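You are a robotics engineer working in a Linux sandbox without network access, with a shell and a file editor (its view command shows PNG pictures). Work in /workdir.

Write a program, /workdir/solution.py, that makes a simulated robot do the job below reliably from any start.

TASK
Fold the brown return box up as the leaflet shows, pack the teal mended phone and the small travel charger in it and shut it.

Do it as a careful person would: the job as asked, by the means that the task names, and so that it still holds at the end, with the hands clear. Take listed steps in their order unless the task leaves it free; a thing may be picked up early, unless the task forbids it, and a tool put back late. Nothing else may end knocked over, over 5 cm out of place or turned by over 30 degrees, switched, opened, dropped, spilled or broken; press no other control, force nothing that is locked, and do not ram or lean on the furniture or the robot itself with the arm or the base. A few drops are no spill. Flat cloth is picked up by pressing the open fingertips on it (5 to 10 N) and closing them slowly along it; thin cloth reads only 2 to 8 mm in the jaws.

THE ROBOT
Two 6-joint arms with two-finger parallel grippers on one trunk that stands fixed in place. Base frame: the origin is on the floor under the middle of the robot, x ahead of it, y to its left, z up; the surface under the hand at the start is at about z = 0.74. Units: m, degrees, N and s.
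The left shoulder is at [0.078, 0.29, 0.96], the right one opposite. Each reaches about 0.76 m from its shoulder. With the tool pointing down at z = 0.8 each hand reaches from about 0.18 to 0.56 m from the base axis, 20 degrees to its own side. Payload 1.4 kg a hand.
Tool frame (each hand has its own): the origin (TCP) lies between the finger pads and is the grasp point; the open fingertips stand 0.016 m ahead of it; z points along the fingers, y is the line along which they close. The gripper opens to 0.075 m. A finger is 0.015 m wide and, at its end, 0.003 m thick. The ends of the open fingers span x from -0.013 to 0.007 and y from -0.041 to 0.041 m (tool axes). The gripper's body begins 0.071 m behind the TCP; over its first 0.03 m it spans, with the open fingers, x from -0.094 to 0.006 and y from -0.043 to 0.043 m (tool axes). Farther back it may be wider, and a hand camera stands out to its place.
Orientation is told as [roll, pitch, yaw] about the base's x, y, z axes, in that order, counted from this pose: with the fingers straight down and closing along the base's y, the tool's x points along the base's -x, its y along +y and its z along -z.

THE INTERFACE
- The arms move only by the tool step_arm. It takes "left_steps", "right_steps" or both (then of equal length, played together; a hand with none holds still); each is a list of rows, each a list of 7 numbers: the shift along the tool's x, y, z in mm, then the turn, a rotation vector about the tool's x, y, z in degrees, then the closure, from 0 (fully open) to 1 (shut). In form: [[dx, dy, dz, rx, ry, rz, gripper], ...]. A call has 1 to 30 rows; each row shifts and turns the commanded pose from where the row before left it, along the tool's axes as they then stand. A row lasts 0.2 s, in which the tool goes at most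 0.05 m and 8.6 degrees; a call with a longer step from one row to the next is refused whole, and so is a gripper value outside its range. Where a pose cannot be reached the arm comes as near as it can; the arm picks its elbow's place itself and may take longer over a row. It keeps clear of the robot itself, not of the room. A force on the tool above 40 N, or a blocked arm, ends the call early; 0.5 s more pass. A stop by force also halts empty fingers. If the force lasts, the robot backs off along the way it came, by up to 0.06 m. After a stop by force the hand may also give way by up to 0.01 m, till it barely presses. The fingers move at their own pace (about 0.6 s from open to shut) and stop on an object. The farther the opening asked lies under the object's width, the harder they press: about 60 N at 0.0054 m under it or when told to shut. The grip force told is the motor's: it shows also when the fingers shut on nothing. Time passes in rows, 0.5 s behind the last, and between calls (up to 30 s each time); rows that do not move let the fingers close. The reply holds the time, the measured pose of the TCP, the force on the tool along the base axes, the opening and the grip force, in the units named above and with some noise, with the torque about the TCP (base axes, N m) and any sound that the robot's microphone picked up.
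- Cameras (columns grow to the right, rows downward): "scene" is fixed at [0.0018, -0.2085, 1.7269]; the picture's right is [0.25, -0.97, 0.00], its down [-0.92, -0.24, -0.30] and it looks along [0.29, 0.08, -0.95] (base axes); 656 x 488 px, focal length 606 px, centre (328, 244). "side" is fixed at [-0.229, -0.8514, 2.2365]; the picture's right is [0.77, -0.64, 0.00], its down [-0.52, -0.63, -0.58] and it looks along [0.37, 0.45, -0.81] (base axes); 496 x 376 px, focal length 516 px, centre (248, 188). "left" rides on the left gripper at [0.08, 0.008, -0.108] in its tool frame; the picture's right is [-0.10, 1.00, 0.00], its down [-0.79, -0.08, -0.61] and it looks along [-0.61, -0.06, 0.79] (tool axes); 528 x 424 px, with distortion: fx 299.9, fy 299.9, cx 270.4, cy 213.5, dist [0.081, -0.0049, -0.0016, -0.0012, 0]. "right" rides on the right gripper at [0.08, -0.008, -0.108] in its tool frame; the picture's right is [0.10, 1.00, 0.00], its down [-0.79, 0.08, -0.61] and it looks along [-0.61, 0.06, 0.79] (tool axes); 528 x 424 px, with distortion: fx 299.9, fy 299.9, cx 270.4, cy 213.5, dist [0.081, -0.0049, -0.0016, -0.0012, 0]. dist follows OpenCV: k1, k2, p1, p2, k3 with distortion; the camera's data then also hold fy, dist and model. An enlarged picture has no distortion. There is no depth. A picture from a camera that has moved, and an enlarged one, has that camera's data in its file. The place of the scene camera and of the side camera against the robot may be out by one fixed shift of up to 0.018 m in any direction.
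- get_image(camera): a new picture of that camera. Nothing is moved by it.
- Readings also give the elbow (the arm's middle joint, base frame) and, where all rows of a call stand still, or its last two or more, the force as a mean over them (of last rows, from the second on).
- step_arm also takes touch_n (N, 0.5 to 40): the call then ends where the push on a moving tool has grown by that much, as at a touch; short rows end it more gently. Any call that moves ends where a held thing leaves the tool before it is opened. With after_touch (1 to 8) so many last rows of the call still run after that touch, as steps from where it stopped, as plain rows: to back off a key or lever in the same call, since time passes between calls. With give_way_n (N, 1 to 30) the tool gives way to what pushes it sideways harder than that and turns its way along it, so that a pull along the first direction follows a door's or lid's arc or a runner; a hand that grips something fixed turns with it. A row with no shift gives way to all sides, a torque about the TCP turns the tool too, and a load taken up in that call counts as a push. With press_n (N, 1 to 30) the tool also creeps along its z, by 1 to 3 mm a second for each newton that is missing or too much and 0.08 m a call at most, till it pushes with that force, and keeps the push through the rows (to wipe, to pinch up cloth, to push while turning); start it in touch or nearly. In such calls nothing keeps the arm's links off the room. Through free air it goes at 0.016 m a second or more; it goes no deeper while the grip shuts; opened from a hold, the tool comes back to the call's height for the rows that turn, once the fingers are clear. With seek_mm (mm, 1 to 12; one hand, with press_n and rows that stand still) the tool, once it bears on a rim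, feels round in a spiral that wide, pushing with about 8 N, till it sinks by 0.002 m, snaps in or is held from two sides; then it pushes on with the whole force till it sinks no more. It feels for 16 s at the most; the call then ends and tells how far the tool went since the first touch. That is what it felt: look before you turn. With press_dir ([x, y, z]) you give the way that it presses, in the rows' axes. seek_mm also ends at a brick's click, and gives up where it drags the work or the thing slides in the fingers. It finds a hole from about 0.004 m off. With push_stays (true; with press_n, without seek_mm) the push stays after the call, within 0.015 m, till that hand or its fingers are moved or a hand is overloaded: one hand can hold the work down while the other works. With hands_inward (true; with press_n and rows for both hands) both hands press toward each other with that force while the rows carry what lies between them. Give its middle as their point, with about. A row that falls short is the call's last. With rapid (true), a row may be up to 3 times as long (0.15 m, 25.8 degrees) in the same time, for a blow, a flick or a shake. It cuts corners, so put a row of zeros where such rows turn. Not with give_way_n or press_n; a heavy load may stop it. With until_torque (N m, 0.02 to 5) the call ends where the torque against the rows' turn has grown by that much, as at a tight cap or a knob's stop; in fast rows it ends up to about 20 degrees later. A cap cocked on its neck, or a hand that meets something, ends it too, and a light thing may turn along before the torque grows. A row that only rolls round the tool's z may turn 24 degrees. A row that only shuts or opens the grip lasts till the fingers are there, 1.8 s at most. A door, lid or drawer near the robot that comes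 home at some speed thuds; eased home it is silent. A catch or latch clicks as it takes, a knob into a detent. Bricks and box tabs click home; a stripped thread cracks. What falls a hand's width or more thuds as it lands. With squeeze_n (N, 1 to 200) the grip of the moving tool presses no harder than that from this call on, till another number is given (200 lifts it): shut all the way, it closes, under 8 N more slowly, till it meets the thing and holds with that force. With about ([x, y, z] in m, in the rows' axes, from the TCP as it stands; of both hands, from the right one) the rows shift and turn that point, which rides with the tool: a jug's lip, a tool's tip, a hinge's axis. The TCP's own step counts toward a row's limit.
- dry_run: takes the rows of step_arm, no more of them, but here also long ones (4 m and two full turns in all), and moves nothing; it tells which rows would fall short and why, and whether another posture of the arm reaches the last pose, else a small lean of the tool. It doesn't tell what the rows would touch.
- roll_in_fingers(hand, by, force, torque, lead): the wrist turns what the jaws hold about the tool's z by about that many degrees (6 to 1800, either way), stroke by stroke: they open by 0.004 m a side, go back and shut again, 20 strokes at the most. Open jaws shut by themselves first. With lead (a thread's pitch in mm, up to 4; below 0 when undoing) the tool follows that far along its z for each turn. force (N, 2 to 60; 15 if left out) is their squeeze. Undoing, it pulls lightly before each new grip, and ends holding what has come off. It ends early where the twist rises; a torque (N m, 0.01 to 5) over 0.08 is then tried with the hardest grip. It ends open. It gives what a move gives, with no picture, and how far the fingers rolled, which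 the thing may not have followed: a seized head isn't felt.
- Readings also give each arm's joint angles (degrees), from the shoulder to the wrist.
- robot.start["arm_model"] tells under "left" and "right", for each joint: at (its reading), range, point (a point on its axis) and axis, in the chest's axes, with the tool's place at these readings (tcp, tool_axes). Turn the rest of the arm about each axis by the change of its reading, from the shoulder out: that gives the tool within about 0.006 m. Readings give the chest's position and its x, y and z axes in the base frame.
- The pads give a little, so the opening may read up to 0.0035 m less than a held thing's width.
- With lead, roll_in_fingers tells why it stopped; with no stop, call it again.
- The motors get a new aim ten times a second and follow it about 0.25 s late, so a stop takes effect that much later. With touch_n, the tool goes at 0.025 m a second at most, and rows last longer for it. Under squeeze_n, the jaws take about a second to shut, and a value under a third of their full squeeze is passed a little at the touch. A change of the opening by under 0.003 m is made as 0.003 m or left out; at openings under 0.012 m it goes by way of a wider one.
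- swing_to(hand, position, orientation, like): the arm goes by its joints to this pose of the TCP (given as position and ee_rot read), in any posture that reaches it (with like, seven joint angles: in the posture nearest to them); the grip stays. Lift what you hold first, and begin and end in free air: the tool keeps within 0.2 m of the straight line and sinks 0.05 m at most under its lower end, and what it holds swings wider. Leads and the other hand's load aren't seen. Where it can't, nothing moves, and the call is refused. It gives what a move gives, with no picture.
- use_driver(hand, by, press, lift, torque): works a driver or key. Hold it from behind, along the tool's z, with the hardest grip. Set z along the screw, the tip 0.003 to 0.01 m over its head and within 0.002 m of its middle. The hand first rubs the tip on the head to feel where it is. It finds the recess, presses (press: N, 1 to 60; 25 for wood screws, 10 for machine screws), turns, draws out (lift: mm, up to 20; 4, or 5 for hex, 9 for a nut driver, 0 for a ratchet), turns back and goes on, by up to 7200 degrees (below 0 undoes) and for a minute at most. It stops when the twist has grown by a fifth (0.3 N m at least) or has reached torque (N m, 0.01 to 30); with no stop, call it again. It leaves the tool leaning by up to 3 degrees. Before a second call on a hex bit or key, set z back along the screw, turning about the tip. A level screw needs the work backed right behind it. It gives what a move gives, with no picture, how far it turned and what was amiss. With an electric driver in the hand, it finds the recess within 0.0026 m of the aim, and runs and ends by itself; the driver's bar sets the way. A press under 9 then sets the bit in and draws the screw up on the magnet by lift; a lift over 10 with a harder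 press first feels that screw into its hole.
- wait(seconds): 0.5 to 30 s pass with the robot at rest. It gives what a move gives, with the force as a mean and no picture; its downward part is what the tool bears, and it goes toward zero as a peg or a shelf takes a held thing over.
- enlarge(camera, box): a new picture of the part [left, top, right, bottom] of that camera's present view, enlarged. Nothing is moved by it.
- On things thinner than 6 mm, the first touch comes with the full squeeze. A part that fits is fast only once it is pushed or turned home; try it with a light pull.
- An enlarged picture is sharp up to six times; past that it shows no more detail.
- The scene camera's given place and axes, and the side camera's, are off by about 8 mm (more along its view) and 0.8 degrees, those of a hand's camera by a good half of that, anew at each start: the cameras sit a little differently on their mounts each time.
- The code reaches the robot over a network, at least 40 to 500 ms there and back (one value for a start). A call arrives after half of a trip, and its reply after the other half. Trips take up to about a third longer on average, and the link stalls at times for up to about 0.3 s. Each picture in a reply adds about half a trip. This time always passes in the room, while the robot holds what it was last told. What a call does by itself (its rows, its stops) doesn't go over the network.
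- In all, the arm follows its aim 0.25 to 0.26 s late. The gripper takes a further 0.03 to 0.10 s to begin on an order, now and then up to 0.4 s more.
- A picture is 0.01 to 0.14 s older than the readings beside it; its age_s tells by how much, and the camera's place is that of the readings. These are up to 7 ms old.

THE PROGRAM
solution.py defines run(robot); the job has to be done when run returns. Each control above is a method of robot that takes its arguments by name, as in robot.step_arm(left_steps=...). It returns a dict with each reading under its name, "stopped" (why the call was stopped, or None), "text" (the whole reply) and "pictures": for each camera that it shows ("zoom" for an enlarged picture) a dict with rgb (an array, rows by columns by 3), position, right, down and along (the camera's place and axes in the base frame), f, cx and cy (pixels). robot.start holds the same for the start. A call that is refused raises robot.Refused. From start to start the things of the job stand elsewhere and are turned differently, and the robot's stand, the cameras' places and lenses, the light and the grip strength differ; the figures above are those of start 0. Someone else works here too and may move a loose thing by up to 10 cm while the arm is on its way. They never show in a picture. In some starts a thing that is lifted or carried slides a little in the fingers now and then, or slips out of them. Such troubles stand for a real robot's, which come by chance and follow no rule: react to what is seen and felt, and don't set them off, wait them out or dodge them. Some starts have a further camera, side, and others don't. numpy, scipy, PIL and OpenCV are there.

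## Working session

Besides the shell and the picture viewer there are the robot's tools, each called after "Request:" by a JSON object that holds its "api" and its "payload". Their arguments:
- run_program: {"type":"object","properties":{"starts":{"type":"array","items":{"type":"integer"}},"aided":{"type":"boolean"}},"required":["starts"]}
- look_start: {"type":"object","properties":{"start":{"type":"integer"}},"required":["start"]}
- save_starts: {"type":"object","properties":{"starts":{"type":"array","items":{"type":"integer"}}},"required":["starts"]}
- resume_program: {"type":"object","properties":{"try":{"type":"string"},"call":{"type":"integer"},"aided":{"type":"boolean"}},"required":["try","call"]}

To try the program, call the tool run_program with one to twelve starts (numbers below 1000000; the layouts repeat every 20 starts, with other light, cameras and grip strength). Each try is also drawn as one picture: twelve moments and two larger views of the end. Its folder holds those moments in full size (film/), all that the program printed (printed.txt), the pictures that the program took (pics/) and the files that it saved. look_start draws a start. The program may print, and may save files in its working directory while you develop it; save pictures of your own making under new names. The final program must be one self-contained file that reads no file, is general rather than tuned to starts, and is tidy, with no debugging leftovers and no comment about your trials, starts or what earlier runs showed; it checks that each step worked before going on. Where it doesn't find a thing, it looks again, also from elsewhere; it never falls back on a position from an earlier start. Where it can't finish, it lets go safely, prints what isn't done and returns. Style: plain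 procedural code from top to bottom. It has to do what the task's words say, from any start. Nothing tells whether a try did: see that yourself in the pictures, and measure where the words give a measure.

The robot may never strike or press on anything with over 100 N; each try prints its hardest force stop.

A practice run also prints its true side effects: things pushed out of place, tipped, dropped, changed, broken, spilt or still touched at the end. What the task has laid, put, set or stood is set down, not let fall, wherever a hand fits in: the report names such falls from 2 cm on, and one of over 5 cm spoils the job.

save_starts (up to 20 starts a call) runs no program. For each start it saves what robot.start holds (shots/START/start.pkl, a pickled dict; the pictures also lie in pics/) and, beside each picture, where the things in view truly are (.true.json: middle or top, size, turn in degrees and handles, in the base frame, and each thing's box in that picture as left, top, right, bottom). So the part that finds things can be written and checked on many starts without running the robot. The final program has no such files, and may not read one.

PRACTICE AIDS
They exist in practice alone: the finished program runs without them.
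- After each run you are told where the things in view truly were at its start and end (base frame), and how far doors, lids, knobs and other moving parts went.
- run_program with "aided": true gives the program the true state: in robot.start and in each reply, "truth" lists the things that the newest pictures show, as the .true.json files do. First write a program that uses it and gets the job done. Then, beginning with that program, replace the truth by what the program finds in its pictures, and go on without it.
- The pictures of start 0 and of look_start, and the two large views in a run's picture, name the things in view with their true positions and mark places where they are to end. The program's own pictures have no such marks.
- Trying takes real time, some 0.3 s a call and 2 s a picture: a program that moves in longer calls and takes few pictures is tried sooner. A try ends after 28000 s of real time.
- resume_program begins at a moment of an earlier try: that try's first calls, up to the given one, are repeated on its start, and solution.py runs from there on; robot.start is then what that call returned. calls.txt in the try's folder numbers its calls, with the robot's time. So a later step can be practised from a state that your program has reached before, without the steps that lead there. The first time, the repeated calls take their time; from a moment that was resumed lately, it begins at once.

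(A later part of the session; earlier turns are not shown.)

```bash
cd /workdir; cat src/f_fold.py
```

```text
# ---------------------------------------------------------------- the steps of the leaflet

def slide_path(start, end, about):
    """Box poses from one to the other, turning about a point of the box; the lid never sweeps across the board's middle."""
    turn = yaw_of(end) - yaw_of(start)
    a, b = carry(start, about), carry(end, about)
    n = int(max(abs(turn) / (4 * DEG), norm(b - a) / 0.008)) + 1
    return [frame(rz(yaw_of(start) + t * turn), a + t * (b - a)) @ frame(p=-np.asarray(about)) for t in np.linspace(0, 1, n + 1)]


def side_station(side):
    """Where the box lies along the board's left edge, with this side on the board and the other jutting over the edge."""
    inside = 0.045 if S["angles"][other(side) + " side"] > 20 else 0.068
    return station(-90, 0.38, 0.06, inside) if side == "right" else station(90, 0.42, 0.1, inside)


def drag_by_slot(goal):
    """Slide one fingertip over the card till it drops into a slot, and draw the flat blank along by it."""
    width = 0.05
    sweep = [(-0.051, 0.006), (-0.051, 0.003)] + [(v, 0.001) for v in (-0.051, -0.051)] + [(v, 0) for v in np.linspace(-0.052, -0.064, 9)]
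    lead = frame(rz(np.clip(yaw_of(goal) - yaw_of(S["box"]), -7 * DEG, 7 * DEG)), (0, -0.0556, 0)) @ frame(p=(0, 0.0556, 0))
    way = slide_path(S["box"] @ frame(p=(0, -0.006, 0)), goal @ lead, (0, 0.04, 0))

    def plan(slot, camera, roll):
        R = tool((0, np.sin(roll), -np.cos(roll)), (camera, 0, 0))
        hold = frame(R, np.sign(roll) * np.array([0, np.cos(roll), np.sin(roll)]) * (width / 2 + 0.0012))
        return [S["box"] @ frame(p=(slot, v, z)) @ hold for v, z in sweep] + [B @ frame(p=(slot, -0.0556, -0.002)) @ hold for B in way]

    poses = best_of("left", (plan(slot, camera, roll * DEG) for roll in (8, -8, 15, -15, 22, -22) for slot in (0.045, -0.045) for camera in (1, -1)))
    come_to("left", poses[0], closure(width), within=0.001)
    pushes = [[(in_section(force), None)] for force in [(0, 0), (0, -1), (0, -2)] + [(-1.5, -2.5)] * 9]
    track("left", poses[1:len(sweep)], pushes, most=3)
    peek("slot", "left")
    S["box"] = goal
    drag = poses[len(sweep):]
    pushes = [[(2 * unit((B - A)[:3, 3]) - UP * 3, None)] for A, B in zip(poses[len(sweep) - 1:], drag)]
    track("left", drag, pushes, piece=len(drag), most=3, behind=0.005)
    unpin("left")
    withdraw("left")


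def wall_holds():
    """Ways to hold the walls that stand by their faces, in the box's axes."""
    for side, s in SIDES.items():
        name = side + " side"
        if S["angles"][name] > 45:
            point = carry(placed(name, np.eye(4)), (s * 0.1035, -0.005, 0))
            for lean in {max(S["angles"][name], 72), max(S["angles"][name], 84), 92}:
                down = -(flat_crease(name) @ frame(ry(-lean * DEG)))[:3, 0]
                for camera, aside in ((1, 0), (-1, 0), (-1, 18), (1, 10 if S["angles"]["back"] > 20 else 18)):
                    yield frame(rx(-camera * aside * DEG) @ tool(down, (0, camera, 0)), point)
    if S["angles"]["inner"] > 75:
        for way in (0, 180):
            for aside in (0, 15, 30):
                yield frame(leaning(way, aside, way), (0, -0.0581, 0.02))


def slide_box(goal, width=0.032):
    """Take the box by a standing wall and slide it toward the goal, as far as one hold allows."""
    way = slide_path(S["box"], goal, (0, 0, 0))
    options = []
    for hand in HANDS:
        for hold in wall_holds():
            poses = [drawn_back(way[0] @ hold, 0.035)] + [B @ hold for B in way]
            slacks = np.minimum.accumulate([slack(hand, T) for T in poses])
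            count = (slacks > 5).sum()
            if count > 2:
                options.append((count, min(slacks[count - 1], 25), hand, poses[:count]))
    for _, _, hand, poses in sorted(options, key=lambda o: o[:2], reverse=True):
        if is_clear(hand, poses):
            break
    else:
        raise GiveUp("no hand can take hold of the box")
    come_to(hand, poses[0], closure(width), 0.15)
    go(hand, poses[1], pace=0.012, within=0.0015)
    set_grip(hand, 1.0, rows=5, squeeze_n=25)
    S["box"] = way[len(poses) - 2]
    follow(hand, [shifted(T, UP * 0.007) for T in poses[1:]] + line(shifted(poses[-1], UP * 0.007), poses[-1], 0.003), rest=2)
    settle(hand, within=0.004)
    set_grip(hand, closure(width - 0.005), rows=3, squeeze_n=200)
    go(hand, drawn_back(tip(hand), 0.04), pace=0.012)
    withdraw(hand)


def is_at(goal, within, turn):
    off = inv(goal) @ S["box"]
    return norm(off[:2, 3]) < within and abs(yaw_of(off)) < turn * DEG


def bring_box(goal, within=0.008, turn=4):
    until("move the box", lambda: is_at(goal, within, turn), lambda: slide_box(goal), 5)


def station(yaw, x, beyond, inside):
    """A pose of the box on the board: its turn, the x that suits the arms best, the least that its middle must lie
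    beyond the board's near edge, and how far it lies inside the left edge."""
    return shifted(S["edge"] @ frame(rz(yaw * DEG), (max(x, S["near"] + beyond) - 0.4, -inside, 0)), UP * CARD / 2)


def tip_up(point, R):
    """Press what juts over the board's edge down to the table, so that the blank's other end rises."""
    T = touching(R, point, -UP)
    come_to("left", shifted(T, UP * 0.005), 1.0)
    follow("left", [shifted(T, -UP * z) for z in (-0.002, 0, 0.002, 0.004, 0.006, 0.007)], [[(-UP * f, None)] for f in (0, 0, 1, 2, 3, 4)], rest=2)


def slip_under(name, R, radius):
    """With the panel's edge held up, bring the right hand's fingertips under it and set them on the board."""
    H = crease(name)
    way = [touching(R, carry(H, (r, 0, -CARD / 2 + z)), -UP) for r, z in ((radius + 0.03, 0.004), (radius, 0.003), (radius, -0.001))]
    come_to("right", way[0], 1.0)
    go("right", way[1], pace=0.006)
    follow("right", [way[2]] * 2, [[(-UP * f, None)] for f in (2, 4)], rest=1)


def raise_side(side):
    """Get the right hand under a side and turn it up and well past upright, since it springs back."""
    name, far = side + " side", other(side) + " side"
    H = crease(name)
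    out = heading(H[:3, 0])
    R, flat = leaning(out, 50, out - 90), S["angles"][name] < 20
    if flat:
        tip_up(carry(crease(far), (-0.009 if S["angles"][far] > 20 else 0.031, 0, CARD / 2)), leaning(out + 180, 5, out - 90))
        peek("tipped", "left")
    slip_under(name, R, 0.031)
    peek("under", "right")
    if flat:
        unpin("left")
    pin("left", carry(H, (-0.075, 0, CARD / 2)), leans_of("left", out + 180, (40, 30)), 22, H[:3, 0] * 4)
    peek("pinned", "left", "right")
    expect({}, (name,))
    fold_panel("right", name, shifted(H, -H[:3, 0] * 0.001), R, 0.0395, 143)
    unpin("left")
    for hand in HANDS:
        withdraw(hand)


def fold_ear(side, end):
    """Sweep an ear round into the box with one finger, and pinch it against its side with the other, since it springs back."""
    name, wall = f"{side} {end} ear", side + " side"
    peak = 168 if end == "back" else 155
    angles = np.r_[np.arange(min(S["angles"][name], 50) - 16, peak - 2, 6), peak, peak, peak]
    widths = np.interp(angles, (0, 70, 105, 150, 168), (0.014, 0.05, 0.05, 0.028, 0.0105))
    out, rear = crease(wall)[:3, 0], heading(S["box"][:3, 1])
    hinges = [crease(name, angles={wall: np.interp(a, (0, 40), (S["angles"][wall], 80))}) for a in angles]
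    normals = [(H @ frame(ry(-a * DEG)))[:3, 2] for H, a in zip(hinges, angles)]

    def plan(lean, turn):
        poses = []
        for H, angle, width in zip(hinges, angles, widths):
            R = rot(np.cross(UP, out) * np.interp(angle, (30, 100), (lean, min(lean, 8))) * DEG)
            R = R @ leaning(rear, 32 if end == "back" else 20, rear + turn)
            radius = np.interp(angle, (40, 100), (0.037, 0.033))
            (T,), _ = arc(H, R, [angle], radius, -np.sign(H[2, 1]) * 0.002, np.interp(angle, (120, 168), (0.012, 0)))
            poses.append(shifted(T, R[:, 1] * np.sign(R[:, 1] @ out) * (width / 2 + 0.0012)))
        return [shifted(poses[0], normals[0] * (-0.014, -0.014, 0))] + poses

    start, *poses = best_of("left", (plan(lean, turn) for lean in (18, 10, 2, -6) for turn in (0, 15)))
    come_to("left", start, closure(widths[0]), 0.075, 0.003)
    peek(name + " start", "left", "right")
    pushes = [[(n * np.interp(a, (-5, 15, 130, 165), (0, 2, 2, 0)), None)] for a, n in zip(angles, normals)]
    expect({name: 0.54 * peak}, (name,), (wall,))
    track("left", poses, pushes, most=3, grips=[closure(w) for w in widths], behind=0.01)
    peek(name + " peak", "left")
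    back = np.nonzero(angles > 0.54 * peak - 12)[0][-4::-1]
    follow("left", [poses[i] for i in back], grip=[closure(w) for w in widths[back]])
    go("left", above(tip("left"), 0.06), pace=0.01)


def open_ears():
    return [(side, end) for end, least in (("back", 82), ("front", 71)) for side in SIDES if S["angles"][f"{side} {end} ear"] < least]


def fold_ears():
    ears = open_ears()
    for end, v in (("back", -82), ("front", -125)):
        sides = [side for side in SIDES if (side, end) in ears]
        if sides:
            pin("right", spot(0, v, 1.4), leans_of("right", heading(-S["box"][:3, 1]), (48, 55)), 20)
            for side in sides:
                fold_ear(side, end)
            withdraw("left")
            unpin("right")
    withdraw("right")


def side_hold(name, angle, lean=35, along=0.027):
    """The left hand's pose when it holds a side at this angle, leaning toward the lid."""
    P = crease(name) @ frame(ry(-angle * DEG))
    back = S["box"][:3, 1]
    fingers = -P[:3, 0] * np.cos(lean * DEG) - back * np.sin(lean * DEG)
    return frame(tool(fingers, back), P[:3, 3] + P[:3, 0] * 0.019 + back * along)


def hold_upright(name, leans):
    """Take a side between the left hand's fingers and hold it upright."""
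    angles = np.linspace(max(S["angles"][name], 74), 91, 5)
    poses = best_of("left", ([shifted(drawn_back(side_hold(name, angles[0], lean), 0.014), crease(name)[:3, :3] @ (0.008, 0, 0.03))] + [side_hold(name, a, lean) for a in angles] for lean in leans))
    come_to("left", poses[0], closure(0.03), within=0.002)
    go("left", poses[1], pace=0.012, within=0.0015)
    set_grip("left", 1.0, rows=5, squeeze_n=40)
    follow("left", poses[2:], rest=2)
    settle("left")
    S["held"] = poses[-1]


def let_go():
    """Take the load off the left hand, open it and draw it back."""
    ease_off("left", [tip("left")] * 3)
    set_grip("left", closure(0.026))
    go("left", drawn_back(tip("left"), 0.045), pace=0.012)


def on_inner_wall(front, top, inner, radius):
    """A point (v, z in mm) of the inner wall at these crease angles, and the normal of the wall's inner face."""
    angles = np.cumsum([front, top, inner]) * DEG
    point = np.array([-61.6, 0]) + np.array([39.1, 7, radius]) @ np.c_[-np.cos(angles), np.sin(angles)]
    return point, np.array([np.sin(angles[2]), np.cos(angles[2])])


def at_front(point, lean, offset=0.0, along=-30):
    """The right hand's pose, leaning outward, with the spot between its fingertips offset (mm) from this point."""
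    out = heading(-S["box"][:3, 1])
    R = rot(np.cross(UP, toward(out)) * lean * DEG) @ leaning(out - 90, S["aside"], out - 90)
    across = S["box"][:3, :3] @ (0, np.cos(lean * DEG), np.sin(lean * DEG))
    return frame(R, spot(along, *point) + across * offset / 1000)


def in_section(vector):
    return S["box"][:3, :3] @ (0, *vector)


def lift_by_side(pitch):
    """With the left hand on a side, tilt the box so that its front (pitch below 0) or its lid comes off the board."""
    pivot = frame(S["box"][:3, :3], spot(0, -150 * np.sign(pitch)))
    go("left", pivot @ frame(rx(pitch * DEG)) @ inv(pivot) @ S["held"], pace=0.005, within=0.002)


def bear_down(force=12):
    way = line(tip("left"), S["held"], 0.005)
    follow("left", way + way[-1:] * 4, [[(-UP * f, None)] for f in np.r_[np.zeros(len(way)), np.arange(1, 5) * force / 4]], rest=1)


def astride(keys, counts):
    """The right hand's way with its inner fingertip on the inner wall and the other outside the front wall.
    Each key holds the three crease angles, the tip's radius (mm), and the hand's lean and opening (mm)."""
    rows = np.vstack([keys[:1]] + [np.linspace(a, b, n + 1)[1:] for a, b, n in zip(keys, keys[1:], counts)])
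    poses, pushes = [], []
    for *state, radius, lean, width in rows:
        point, normal = on_inner_wall(*state, radius)
        poses.append(at_front(point - normal * 2.2, lean, -width / 2 - 1))
        pushes.append([(in_section(normal) * 2.4, at_front(point - normal * 2.2, lean)[:3, 3])])
    return poses, pushes, [closure(row[5] / 1000) for row in rows]


def raise_front():
    """Push the front wall up against the held side's edge, and bend its top in over the ears."""
    S["aside"] = 15
    while S["aside"] < 30 and joint_slack("right", at_front((-53, 20), 0)) < 18:
        S["aside"] += 7.5
    print("aside", S["aside"], end=" ")
    lift_by_side(-5)
    low = 2 + 5 * np.sin(S["aside"] * DEG)
    come_to("right", at_front((-170, low + 2), 52), 1.0)
    go("right", at_front((-130, low), 52), pace=0.006)
    peek("under", "right")
    bear_down()
    poses, pushes, grips = astride([(8, 0, 0, 22, 52, 0), (48, 5, 5, 20, 50, 0), (80, 6, 5, 19, 42, 44), (90, 6, 5, 19, 38, 44)], (9, 8, 3))
    track("right", poses, pushes, grips=grips, most=4)


def bend_top():
    S["box"] = shifted(S["box"], S["box"][:3, 1] * ((tip("left") - S["held"])[:3, 3] @ S["box"][:3, 1]))
    poses, pushes, _ = astride([(91, 6, 5, 19, 38, 44), (91, 16, 12, 19, 33, 44), (91, 58, 12, 19, 14, 44), (90, 72, 13, 19, 11, 44)], (3, 9, 3))
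    S["push"] = 2.4 + turn_by_force("right", poses, pushes, 1.1, 11.6)


def roll_front():
    """Press the wall's top down over the ears, and squeeze the inner wall against the outer one."""
    poses, pushes, _ = astride([(90, 72, 13, 19, 11, 44), (90, 84, 14, 20, 10, 44)], (3,))
    turn_by_force("right", poses, pushes, S["push"] - 2.4, 15.6)
    ease_off("left", [tip("left")] * 2)
    go("left", shifted(tip("left"), -S["box"][:3, 0] * 0.012), pace=0.01)
    go("left", drawn_back(tip("left"), 0.06))
    peek("capped", "right")
    ckpt("capped")
    slope_down()


def slope_down():
    poses, pushes, grips = astride([(90, 86, 14, 20, 10, 44), (90, 94, 14, 21, 6, 31)], (3,))
    follow("right", poses[1:], [[(unit(way) * S["push"], point)] for (way, point), in pushes[1:]], grips[1:])
    low = at_front((-49, 3 + 6 * np.sin(S["aside"] * DEG)), 0)
    for force in (3, 6, 10, 15):
        way = line(tip("right"), low, 0.003)
        follow("right", way, [[(-UP * f, None)] for f in np.linspace(S["push"], force, len(way) + 1)[1:]], rest=1)
        if tip("right")[2, 3] < low[2, 3] + 0.002:
            break
    peek("sloped", "right")
    ease_off("right", [frame(low[:3, :3], (*tip("right")[:2, 3], low[2, 3]))] * 2)
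    for force in (25, 35, 45, 60):
        set_grip("right", 1.0, rows=8, squeeze_n=force)
        peek(f"squeeze {force} {S['right']['width'] * 1000:.1f}", "right")
        if S["right"]["width"] < 0.0105:
            break
        set_grip("right", closure(S["right"]["width"] + 0.004), squeeze_n=force)
    else:
        raise GiveUp("the inner wall does not go down")
    set_grip("right", closure(0.013), rows=4, squeeze_n=15)
    set_grip("right", 1.0, rows=6, squeeze_n=15)
    peek("squeezed", "right")


def press_tabs_home():
    """While the right hand keeps the double wall shut, the left presses on its top till the tabs click into the slots."""
    held = tip("right")
    along = unit(np.cross(held[:3, 1], UP))
    along *= np.sign(along @ S["box"][:3, 0])
    middle = held[:3, 3] + along * ((S["box"][:3, 3] - held[:3, 3]) @ along)
    inward = np.cross(UP, along)
    for off in (0.0, -0.0025, 0.0025):
        ridge = np.r_[(middle + along * 0.056 + inward * off)[:2], BOARD_Z + 0.0415]
        T = touching(leaning(heading(along) + 75, 48, heading(along) + 180), ridge, -UP)
        go("left", above(shifted(tip("left"), inward * 0.02), 0.085))
        travel("left", above(shifted(T, inward * 0.07), 0.085), grip=1.0)
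        go("left", shifted(T, UP * 0.007), pace=0.015, within=0.0015)
        follow("left", line(tip("left"), T, 0.003) + [T] * 3, [[(-UP * f, None)] for f in np.linspace(0, 8, len(line(tip("left"), T, 0.003)) + 3)], rest=1)
        for hand, force in (("left", 16), ("left", 24), ("right", 7), ("left", 29), ("right", 13), ("left", 33), ("right", 18)):
            if tip("left")[2, 3] < T[2, 3] - 0.013 or S["clicks"] >= 2:
                break
            follow(hand, [T if hand == "left" else held] * 2, [[(-UP * force, None)]] * 2, rest=1)
            peek(f"press {hand} {force}", "left", "right")
        ease_off("right", [held] * 2)
        unpin("left", inward * 0.075 + UP * 0.04)
        if S["clicks"] >= 2:
            return


def push_side(name, along=0.044):
    """Push a side upright from outside with the left hand's shut fingers."""
    H = crease(name)
    back = heading(S["box"][:3, 1])
    sense = np.sign(H[:3, 1] @ S["box"][:3, 1])
    angles = np.r_[np.arange(50, 93, 6), 92, 92]
    poses = best_of("left", (arc(H, leaning(back, lean, camera), angles, 0.029, sense * along, 0.012)[0]
                             for lean in (44, 36) for camera in (back, back + 20, back + 45)))
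    aside = S["box"][:3, 1] * 0.03
    go("left", above(shifted(tip("left"), aside), 0.075))
    travel("left", above(shifted(poses[0], aside), 0.075), grip=1.0)
    go("left", above(poses[0], 0.05), poses[0], pace=0.02, within=0.003)
    track("left", poses, [[(-H[:3, 0] * np.interp(a, (65, 80, 92), (0, 1.5, 1.5)), None)] for a in angles], most=2)


def fold_front():
    S["clicks"] = 0
    expect({}, ("front", "top", "inner"), *((f"{side} {part}",) for side in SIDES for part in ("side", "front ear")))
    hold_upright("right side", (35, 30))
    raise_front()
    ckpt("upright")
    finish_front()


def finish_front():
    bend_top()
    peek("raised", "right")
    let_go()
    push_side("left side")
    peek("pushed", "right")
    ckpt("pushed")
    roll_front()
    ckpt("squeezed")
    press_tabs_home()
    locked = {"front": 90, "top": 89, "inner": 91, "left side": 89, "right side": 89, "left front ear": 90, "right front ear": 90}
    S["angles"].update(locked)
    if S["clicks"]:
        S["caught"], S["touched"] = set(locked), []
    withdraw("left")
    release_front()
```

```bash
cd /workdir; cat src/g_lid.py src/h_things.py src/i_run.py src/full.py
```

```text
def tray_lifted(angle):
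    """The move that turns the tray up about the back crease."""
    return crease("back") @ frame(ry(angle * DEG)) @ inv(crease("back"))


def take_front(height, lift=0):
    """Take the finished front wall between the right hand's fingers, in a way that lets them lift it by this angle."""
    holds = (S["box"] @ frame(leaning(180, aside, 180), (along, -0.0581, height)) for along in (0, 0.03, -0.03) for aside in (15, 25, 35, 0))
    hold, _ = best_of("right", ([hold, tray_lifted(lift) @ hold] for hold in holds), 10)
    come_to("right", hold, closure(0.026))
    set_grip("right", 1.0, rows=5, squeeze_n=30)
    return hold


def release_front():
    ease_off("right", [tip("right")] * 2)
    set_grip("right", closure(0.022), squeeze_n=200)
    withdraw("right")


def raise_back():
    """Break the back crease by lifting the tray while the back wall is pinned, then swing that wall upright with the lid on it."""
    hold = take_front(0.02, 12)
    H = crease("back")
    out = heading(H[:3, 0])
    expect({"back": 38}, ("back", "lid"))
    pin("left", spot(22, 75, 1.4), leans_of("left", out, (50, 45)), 22)
    lifts = [tray_lifted(angle) @ hold for angle in np.linspace(0, 25, 12)]
    track("right", lifts, [[(UP * min(i, 2), None)] for i in range(len(lifts))], most=4)
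    peek("broken", "left", "right")
    ease_off("right", lifts[::-1])
    unpin("left")
    follow("right", lifts[:1] * 3, [[(-UP * 4, None)]] * 3)
    peek("unpinned", "left", "right")
    angles, radii = np.r_[np.arange(2, 105, 3), 104], np.r_[np.linspace(0.172, 0.14, 20), [0.14] * 16]
    start, *poses = best_of("left", ([touching(R, carry(H, (0.205, 0, 0.001)), -UP)] + arc(H, R, angles, radii)[0]
                                     for R in leans_of("left", out, (52, 45))))
    come_to("left", start, 1.0)
    go("left", poses[0], pace=0.008)
    follow("left", poses[1:], rest=2)
    peek("back up", "left", "right")
    follow("left", poses[:11:-1])
    go("left", drawn_back(tip("left"), 0.06))
    release_front()
    withdraw("left")


def crease_flat(name, folder, along, turns, peak):
    """Rock the box onto its lid, so that a wing or the flap comes down on one hand's fingertips, and fold that flat."""
    pinner, sense = other(folder), -SIDES[folder]
    H = crease(name, angles={**S["angles"], "back": 0, "lid": 0})
    along *= np.sign(H[:3, 1] @ S["box"][:3, 1])
    out = heading(H[:3, 0])

    def plan(R):
        under = touching(R, carry(H, (0.011, along, -CARD / 2)), -UP)
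        return [shifted(drawn_back(under, 0.03), H[:3, 0] * 0.01), under] + panel_way(H, R, 0.0315, peak, 22, along)[0]

    start, under, *_ = best_of(folder, (plan(leaning(out + off, 50, out + off + sense * camera)) for off in turns for camera in (95, 80, 65)), 3)
    come_to(folder, start, 1.0, 0.14, 0.004)
    go(folder, under, pace=0.012, within=0.0015)

    def rocking(R):
        panels = [crease("back") @ frame(ry(-angle * DEG)) for angle in np.linspace(S["angles"]["back"] + 14, 0, 16)]
        return [touching(R, carry(P, (0.102 if name == "flap" else 0.114, 0, CARD / 2)), -P[:3, 2]) for P in panels]

    rock = best_of(pinner, map(rocking, leans_of(pinner, out + 180, (31, 36))), 3)
    come_to(pinner, rock[0], 1.0, 0.14)
    forces = np.r_[np.zeros(len(rock) - 3), np.linspace(1, 20, 8)]
    try:
        follow(pinner, rock + rock[-1:] * 5, [[(-UP * f + H[:3, 0] * min(f, 2), None)] for f in forces], rest=2)
        peek("rocked", folder, pinner)
        slid = H[:3, 0] * 0.002 if name == "flap" else -H[:3, 0] * 0.001 - UP * 0.003
        expect({}, ("back", "lid"), (name,))
        fold_panel(folder, name, shifted(H, slid), under[:3, :3], 0.0315, peak, along)
        unpin(pinner)
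        follow(pinner, rock[-5::-1])
        for hand in (pinner, folder):
            withdraw(hand)
    finally:
        clear_hands()
        rock_back()


def rock_back():
    """The box may stay on its lid: nudge the tray's front down. A box that lies level is not touched."""
    hinge = S["box"] @ frame(p=(0, 0.0616, 0))
    way = [carry(hinge @ frame(rx(-tilt * DEG)), (0, -0.126, 0.016)) for tilt in np.linspace(58, 24, 9)]
    way += [way[-1] - S["box"][:3, 1] * out for out in (0.008, 0.016, 0.024, 0.032)]
    hand = "right" if S["box"][1, 3] < 0.05 or abs(yaw_of(S["box"])) < 45 * DEG else "left"
    home = heading(ARM_FOOT[hand] - way[-1])
    poses = best_of(hand, ([frame(leaning(home, tilt, home), point) for point in way] for tilt in (0, 10, 20, 30)))
    come_to(hand, poses[0], 1.0, 0.16, 0.004)
    peek("rock1", hand)
    follow(hand, poses[1:], rest=1)
    peek("rock2", hand)
    withdraw(hand)


def on_corner(back, lid, lean, width, depth):
    """The left hand's pose astride the lid's front corner, with its rear fingertip this far down the lid's outer face."""
    P = placed("lid", angles={"back": back, "lid": lid})
    rear = heading(S["box"][:3, 1])
    R = leaning(rear, lean, rear + 90) @ ry(-np.interp(lean, (-30, 50), (22, 10)) * DEG)
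    return frame(R, carry(P, (0.01, 0.215 - depth, -CARD / 2 - 0.0005)) - R[:, 1] * np.sign(R[:, 1] @ S["box"][:3, 1]) * width / 2)


def lid_way(keys, counts):
    """Each key holds the back wall's and the lid's crease angles, the hand's lean, its opening and depth (mm), and its push."""
    rows = np.vstack([keys[:1]] + [np.linspace(a, b, n + 1)[1:] for a, b, n in zip(keys, keys[1:], counts)])
    return ([on_corner(*row[:3], *row[3:5] / 1000) for row in rows], [[(in_section(row[5:]), None)] for row in rows],
            [closure(row[3] / 1000) for row in rows])


def lid_station():
    return station(-6 - yaw_of(S["edge"]) / DEG, 0.35, 0.05, np.clip(S["edge"][1, 3] - 0.11, 0.07, 0.215))


def shut_lid():
    """Swing the lid over with the left hand astride its corner; the front finger bends the flap in behind the front wall."""
    take_front(0.026)
    poses, pushes, grips = lid_way([(30, 3, 52, 50, 14, 0, 0), (42, 5, 52, 50, 14, 0, 0), (70, 8, 52, 46, 14, -1.3, 0.5),
                                    (86, 10, 50, 40, 18, -2, -1), (89, 17, 42, 35, 22, -1.5, -3)], (3, 7, 5, 4))
    come_to("left", drawn_back(poses[0], 0.03), closure(0.05), 0.16)
    expect({"back": 88, "lid": 92, "flap": 86}, ("back", "lid"))
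    track("left", poses, pushes, grips=grips, most=3)
    release_front()
    poses, pushes, grips = lid_way([(89, 17, 42, 35, 22, -1.5, -3), (89, 40, 0, 35, 22, -1, -2.5), (89, 58, -19, 22, 22, 0, -2.5),
                                    (88, 80, -38, 22, 22, 0.5, -2.5), (88, 84, -25, 32, 22, 0, -3), (88, 87, -5, 32, 22, 0, -5),
                                    (90, 90, 10, 32, 22, -1, -8), (90, 90, 10, 32, 22, -1, -14)], (9, 6, 6, 3, 3, 3, 3))
    track("left", poses[1:], pushes[1:], grips=grips[1:], most=3)
    T = tip("left")
    ease_off("left", [shifted(T, UP * z) for z in (0.001, 0.001, 0.002, 0.003)])
    go("left", shifted(T, UP * 0.03), pace=0.006)
    peek("let go", "left")
    withdraw("left")


# ---------------------------------------------------------------- the phone and the charger

SIZES = {"phone": np.array([0.112, 0.046, 0.017]), "charger": np.array([0.045, 0.032, 0.023])}     # the charger without its prongs
BERTHS = {"phone": 0.0225, "charger": -0.025}       # where each lies in the box, toward the lid from its middle
BITES = {"phone": 0.004, "charger": 0.012}           # how high above their undersides the fingertips take them


def blobs(name, picture):
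    """Patches on the table that look like the thing, as (misfit, pose on the board)."""
    rgb = np.log(cv2.GaussianBlur(picture["rgb"].astype(np.float32), (0, 0), 0.7) + 6)
    image = rgb[..., 1] - rgb[..., 0] if name == "phone" else rgb.min(2)
    image[picture["hidden"]] = np.nan
    size = SIZES[name]
    xs, ys = np.arange(0.1, 0.8, 0.001), np.arange(-0.55, 0.5, 0.001)
    view = from_above(picture, image, xs, ys, BOARD_Z + 0.7 * size[2])
    if not np.isfinite(view).any():
        return
    if name == "phone":
        levels, tidying = np.nanpercentile(view, 80) + np.array([0.035, 0.06, 0.1, 0.17, 0.3]), cv2.MORPH_CLOSE
    else:
        levels, tidying = np.arange(3.9, 5.5, 0.12), cv2.MORPH_OPEN
    for level in levels:
        mask = cv2.morphologyEx(np.uint8(view > level), tidying, np.ones((9, 9), np.uint8))
        for contour in cv2.findContours(mask, cv2.RETR_LIST, cv2.CHAIN_APPROX_SIMPLE)[0]:
            (column, row), sides, angle = cv2.minAreaRect(contour)
            off = np.abs(np.sort(sides)[::-1] - size[:2] * 1000 - 2)
            filled = cv2.contourArea(cv2.convexHull(contour) if name == "phone" else contour) / (sides[0] * sides[1] + 1)
            if off.max() < 16 and filled > 0.75 and cv2.contourArea(contour, True) < 0:
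                yaw = (90 - angle if sides[0] > sides[1] else -angle) * DEG
                pose = frame(rz(yaw), (xs[0] + row / 1000, ys[0] + column / 1000, BOARD_Z))
                ring = sample(view, cv2.boxPoints(((column, row), (sides[0] + 18, sides[1] + 18), angle))[None])
                core = sample(view, cv2.boxPoints(((column, row), (sides[0] - 14, sides[1] - 14), angle))[None])
                contrast = np.nanmin(core) - np.nanmax(ring) if name == "charger" and np.isfinite(ring).any() else 1
                yield off.sum() / 20 + 3 * (1 - filled) - min(contrast, 1), pose


def find_thing(name, picture):
    found = sorted(blobs(name, picture), key=lambda pair: pair[0])
    if name == "charger" and "phone" in S:
        found = [pair for pair in found if (np.abs(inv(S["phone"]) @ pair[1])[:2, 3] > SIZES["phone"][:2] / 2).any()]
    S["dbg"] = found
    if found and found[0][0] < 0.45:
        pose = found[0][1]
        return shifted(pose, UP * CARD * (np.abs(inv(S["box"]) @ pose)[:2, 3] < (0.08, 0.06)).all())


def locate(name):
    """Look for a thing with the scene camera, and from above with the right hand where that fails."""
    for x, y in ((0.42, -0.17), (0.38, 0.1)):
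        pose = find_thing(name, look_closely(corners((-260, 260), (-240, 240), (0,)) + (x, y, BOARD_Z)))
        if pose is not None:
            return pose
    for x, y in ((0.32, -0.25), (0.48, -0.25), (0.46, -0.05), (0.32, 0.0)):
        travel("right", viewpoint("right", np.array([x, y, BOARD_Z]), leaning(180, 10, 180), 0.34), grip=0.0)
        pose = find_thing(name, look("right"))
        if pose is not None:
            return pose
    raise GiveUp(f"the {name} is not to be seen")


def berth(name):
    return S["box"] @ frame(p=(0, BERTHS[name], CARD / 2))


def is_packed(name):
    off = inv(berth(name)) @ S[name]
    return (np.abs(off[:2, 3]) < (0.013, 0.007)).all() and abs(off[1, 0]) < np.sin(12 * DEG)


def carrying_plans(name):
    """Ways to take a thing across its width and set it in its berth: over it, on it, before the box, over the berth, in it."""
    for tilt in (0, 12, -10, 24, 33):
        for ends in ((0, 0), (180, 0), (0, 180), (180, 180)):
            hold = frame(leaning(0, tilt, 0), (0, 0, BITES[name] + 0.005 * abs(np.sin(tilt * DEG))))
            take, put = (T @ frame(rz(end * DEG)) @ hold for T, end in zip((S[name], berth(name)), ends))
            before = shifted(put, S["box"][:3, 1] * (-0.075 - SIZES[name][1] / 2 - BERTHS[name]))
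            yield [shifted(take, UP * 0.075), take, shifted(before, UP * 0.028), shifted(put, UP * 0.047), put]


def fetching_plans(name):
    """Askew holds on a thing that lies too near or too far: over it, on it, and drawn toward the middle of the arm's reach."""
    pull = unit(np.r_[(0.41, -0.2) - S[name][:2, 3], 0]) * 0.06
    for twist, roll, tilt, end in itertools.product((0, 18, -18), (0, 11, -11), (0, 15, -12, 30, -22, 42), (0, 180)):
        height = max(BITES[name], 0.002 + 0.033 * abs(np.sin(roll * DEG))) + 0.005 * abs(np.sin(tilt * DEG))
        hold = S[name] @ frame(rz((end + twist) * DEG) @ rx(roll * DEG) @ leaning(0, tilt, 0), (0, 0, height))
        yield [shifted(hold, UP * 0.06), hold, shifted(hold, pull)]


def take(name, plans):
    """Close in on a thing, watching it through the hand camera, and grip it; returns the rest of the way."""
    width = SIZES[name][1]
    for height in (0.06, 0.03) * 3:
        plan = best_of("right", plans(name), 8)
        over = shifted(plan[1], UP * height)
        if height > 0.05:
            come_to("right", over, 0.0, 0.1, 0.004)
        else:
            travel("right", over)
        last, picture = S[name], look("right")
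        keep(f"{S['robot'].n}_{name}", picture)
        S[name] = find_thing(name, picture)
        if S[name] is None:
            raise GiveUp(f"the {name} is gone")
        if norm((S[name] - last)[:3, 3]) > 0.004: print(name, height, (S[name] - last)[:3, 3] * 1000, round(S["dbg"][0][0], 2))
        if height < 0.05 and norm((S[name] - last)[:2, 3]) < 0.01:
            break
    plan = best_of("right", plans(name), 8)
    travel("right", shifted(plan[1], UP * 0.025), grip=closure(width + 0.02))
    go("right", plan[1], pace=0.01, within=0.002)
    set_grip("right", 1.0, rows=6, squeeze_n=35)
    if not 0.6 * width < S["right"]["width"] < width + (0.004 if plans is carrying_plans else 0.012):
        set_grip("right", 0.0, squeeze_n=200)
        raise GiveUp(f"the {name} is not in the fingers")
    return plan[2:]


def set_down(T):
    follow("right", [shifted(T, UP * z) for z in (0.003, 0.001, 0, 0)], [[(-UP * f, None)] for f in (0, 1, 2, 2)], rest=2)
    peek("down", "right")
    set_grip("right", closure(S["right"]["width"] + 0.006), squeeze_n=200)
    go("right", drawn_back(tip("right"), 0.05), pace=0.01)
    withdraw("right")


def pack(name):
    S[name] = locate(name)
    for _ in range(3):
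        if first_clear("right", carrying_plans(name), 8, 2) is None:
            end, = take(name, fetching_plans)
            go("right", shifted(tip("right"), UP * 0.005), shifted(end, UP * 0.005), pace=0.012)
            set_down(end)
            S[name] = locate(name)
        else:
            break
    before, over, put = take(name, carrying_plans)
    go("right", shifted(tip("right"), UP * 0.03), pace=0.012)
    travel("right", before)
    go("right", frame(before[:3, :3], (*before[:2, 3], over[2, 3])), pace=0.012, within=0.0015)
    peek("held", "right")
    go("right", over, pace=0.012, within=0.0015)
    go("right", shifted(put, UP * 0.005), pace=0.01, within=0.0015)
    set_down(put)


# ---------------------------------------------------------------- the job

def bent(name, least):
    return lambda: S["angles"][name] >= least


def first_side():
    side = "right" if yaw_of(S["box"]) < 0 else "left"
    goal = side_station(side)
    if S["angles"][side + " side"] < 20:
        until("lay the blank by the board's edge", lambda: is_by_edge(goal, 0.018), lambda: drag_by_slot(goal), 5)
    raise_side(side)


def is_by_edge(goal, within):
    off = inv(goal) @ S["box"]
    return abs(off[0, 3]) < within and abs(off[1, 3]) < 0.03 and abs(yaw_of(off)) < 10 * DEG


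def second_side():
    side = min(SIDES, key=lambda side: S["angles"][side + " side"])
    goal = side_station(side)
    if abs(yaw_of(S["box"]) - yaw_of(goal)) > 130 * DEG:
        bring_box(station(0, 0.35 if side == "left" else 0.42, 0.045, 0.09), 0.04, 25)
    until("move the box", lambda: is_by_edge(goal, 0.011 if S["angles"][side + " side"] < 20 else 0.04), lambda: slide_box(goal), 5)
    raise_side(side)


def front_station():
    return station(0, 0.385, 0.05, max(0.072, S["edge"][1, 3] - 0.17))


def ears():
    bring_box(front_station(), 0.02, 8)
    fold_ears()


def front():
    bring_box(front_station(), 0.015, 5)
    fold_front()


def back():
    bring_box(station(0, 0.345, 0.045, max(0.175, S["edge"][1, 3] - 0.14)), 0.015, 6)
    raise_back()


def flap():
    bring_box(station(0, 0.345, 0.045, max(0.18, S["edge"][1, 3] - 0.14)), 0.02, 10)
    crease_flat("flap", "left", 0, (0, -12, -24), 142)


def wing(side):
    bring_box(station(90 - yaw_of(S["edge"]) / DEG, 0.48, 0.195, np.clip(S["edge"][1, 3] - 0.14, 0.13, 0.17)), 0.014, 5)
    crease_flat(side + " wing", other(side), 0.006, (0, -4 * SIDES[side]), 168)


def packing(name):
    bring_box(lid_station(), 0.02, 8)
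    pack(name)
    S[name] = locate(name)


def lid():
    bring_box(lid_station(), 0.02, 8)
    shut_lid()


STEPS = [
    ("first", lambda: max(S["angles"]["left side"], S["angles"]["right side"]) > 60, first_side),
    ("second", lambda: min(S["angles"]["left side"], S["angles"]["right side"]) > 60, second_side),
    ("ears", lambda: not open_ears(), ears),
    ("front", bent("front", 84), front),
    ("back", bent("back", 25), back),
    ("flap", bent("flap", 48), flap),
    ("left wing", bent("left wing", 78), lambda: wing("left")),
    ("right wing", bent("right wing", 78), lambda: wing("right")),
    ("phone", lambda: "phone" in S and is_packed("phone"), lambda: packing("phone")),
    ("charger", lambda: "charger" in S and is_packed("charger"), lambda: packing("charger")),
    ("lid", bent("lid", 80), lid)]


def job(first=None, last=None, tries=3):
    names = [s[0] for s in STEPS]
    try:
        for what, done, step in STEPS[names.index(first) if first else 0:names.index(last) + 1 if last else None]:
            until(what, done, step, tries if what != "front" else 1)
            ckpt(what.replace(" ", "_"))
    except Unfinished as trouble:
        print("NOT DONE:", trouble)


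def run(robot):
    begin(Counted(robot))
    get_bearings()
    gauge()
    ckpt("cal")
    S["peeks"] = ["blocked"]
    S["mute"] = ["back ear", "inner"]
    job()
```

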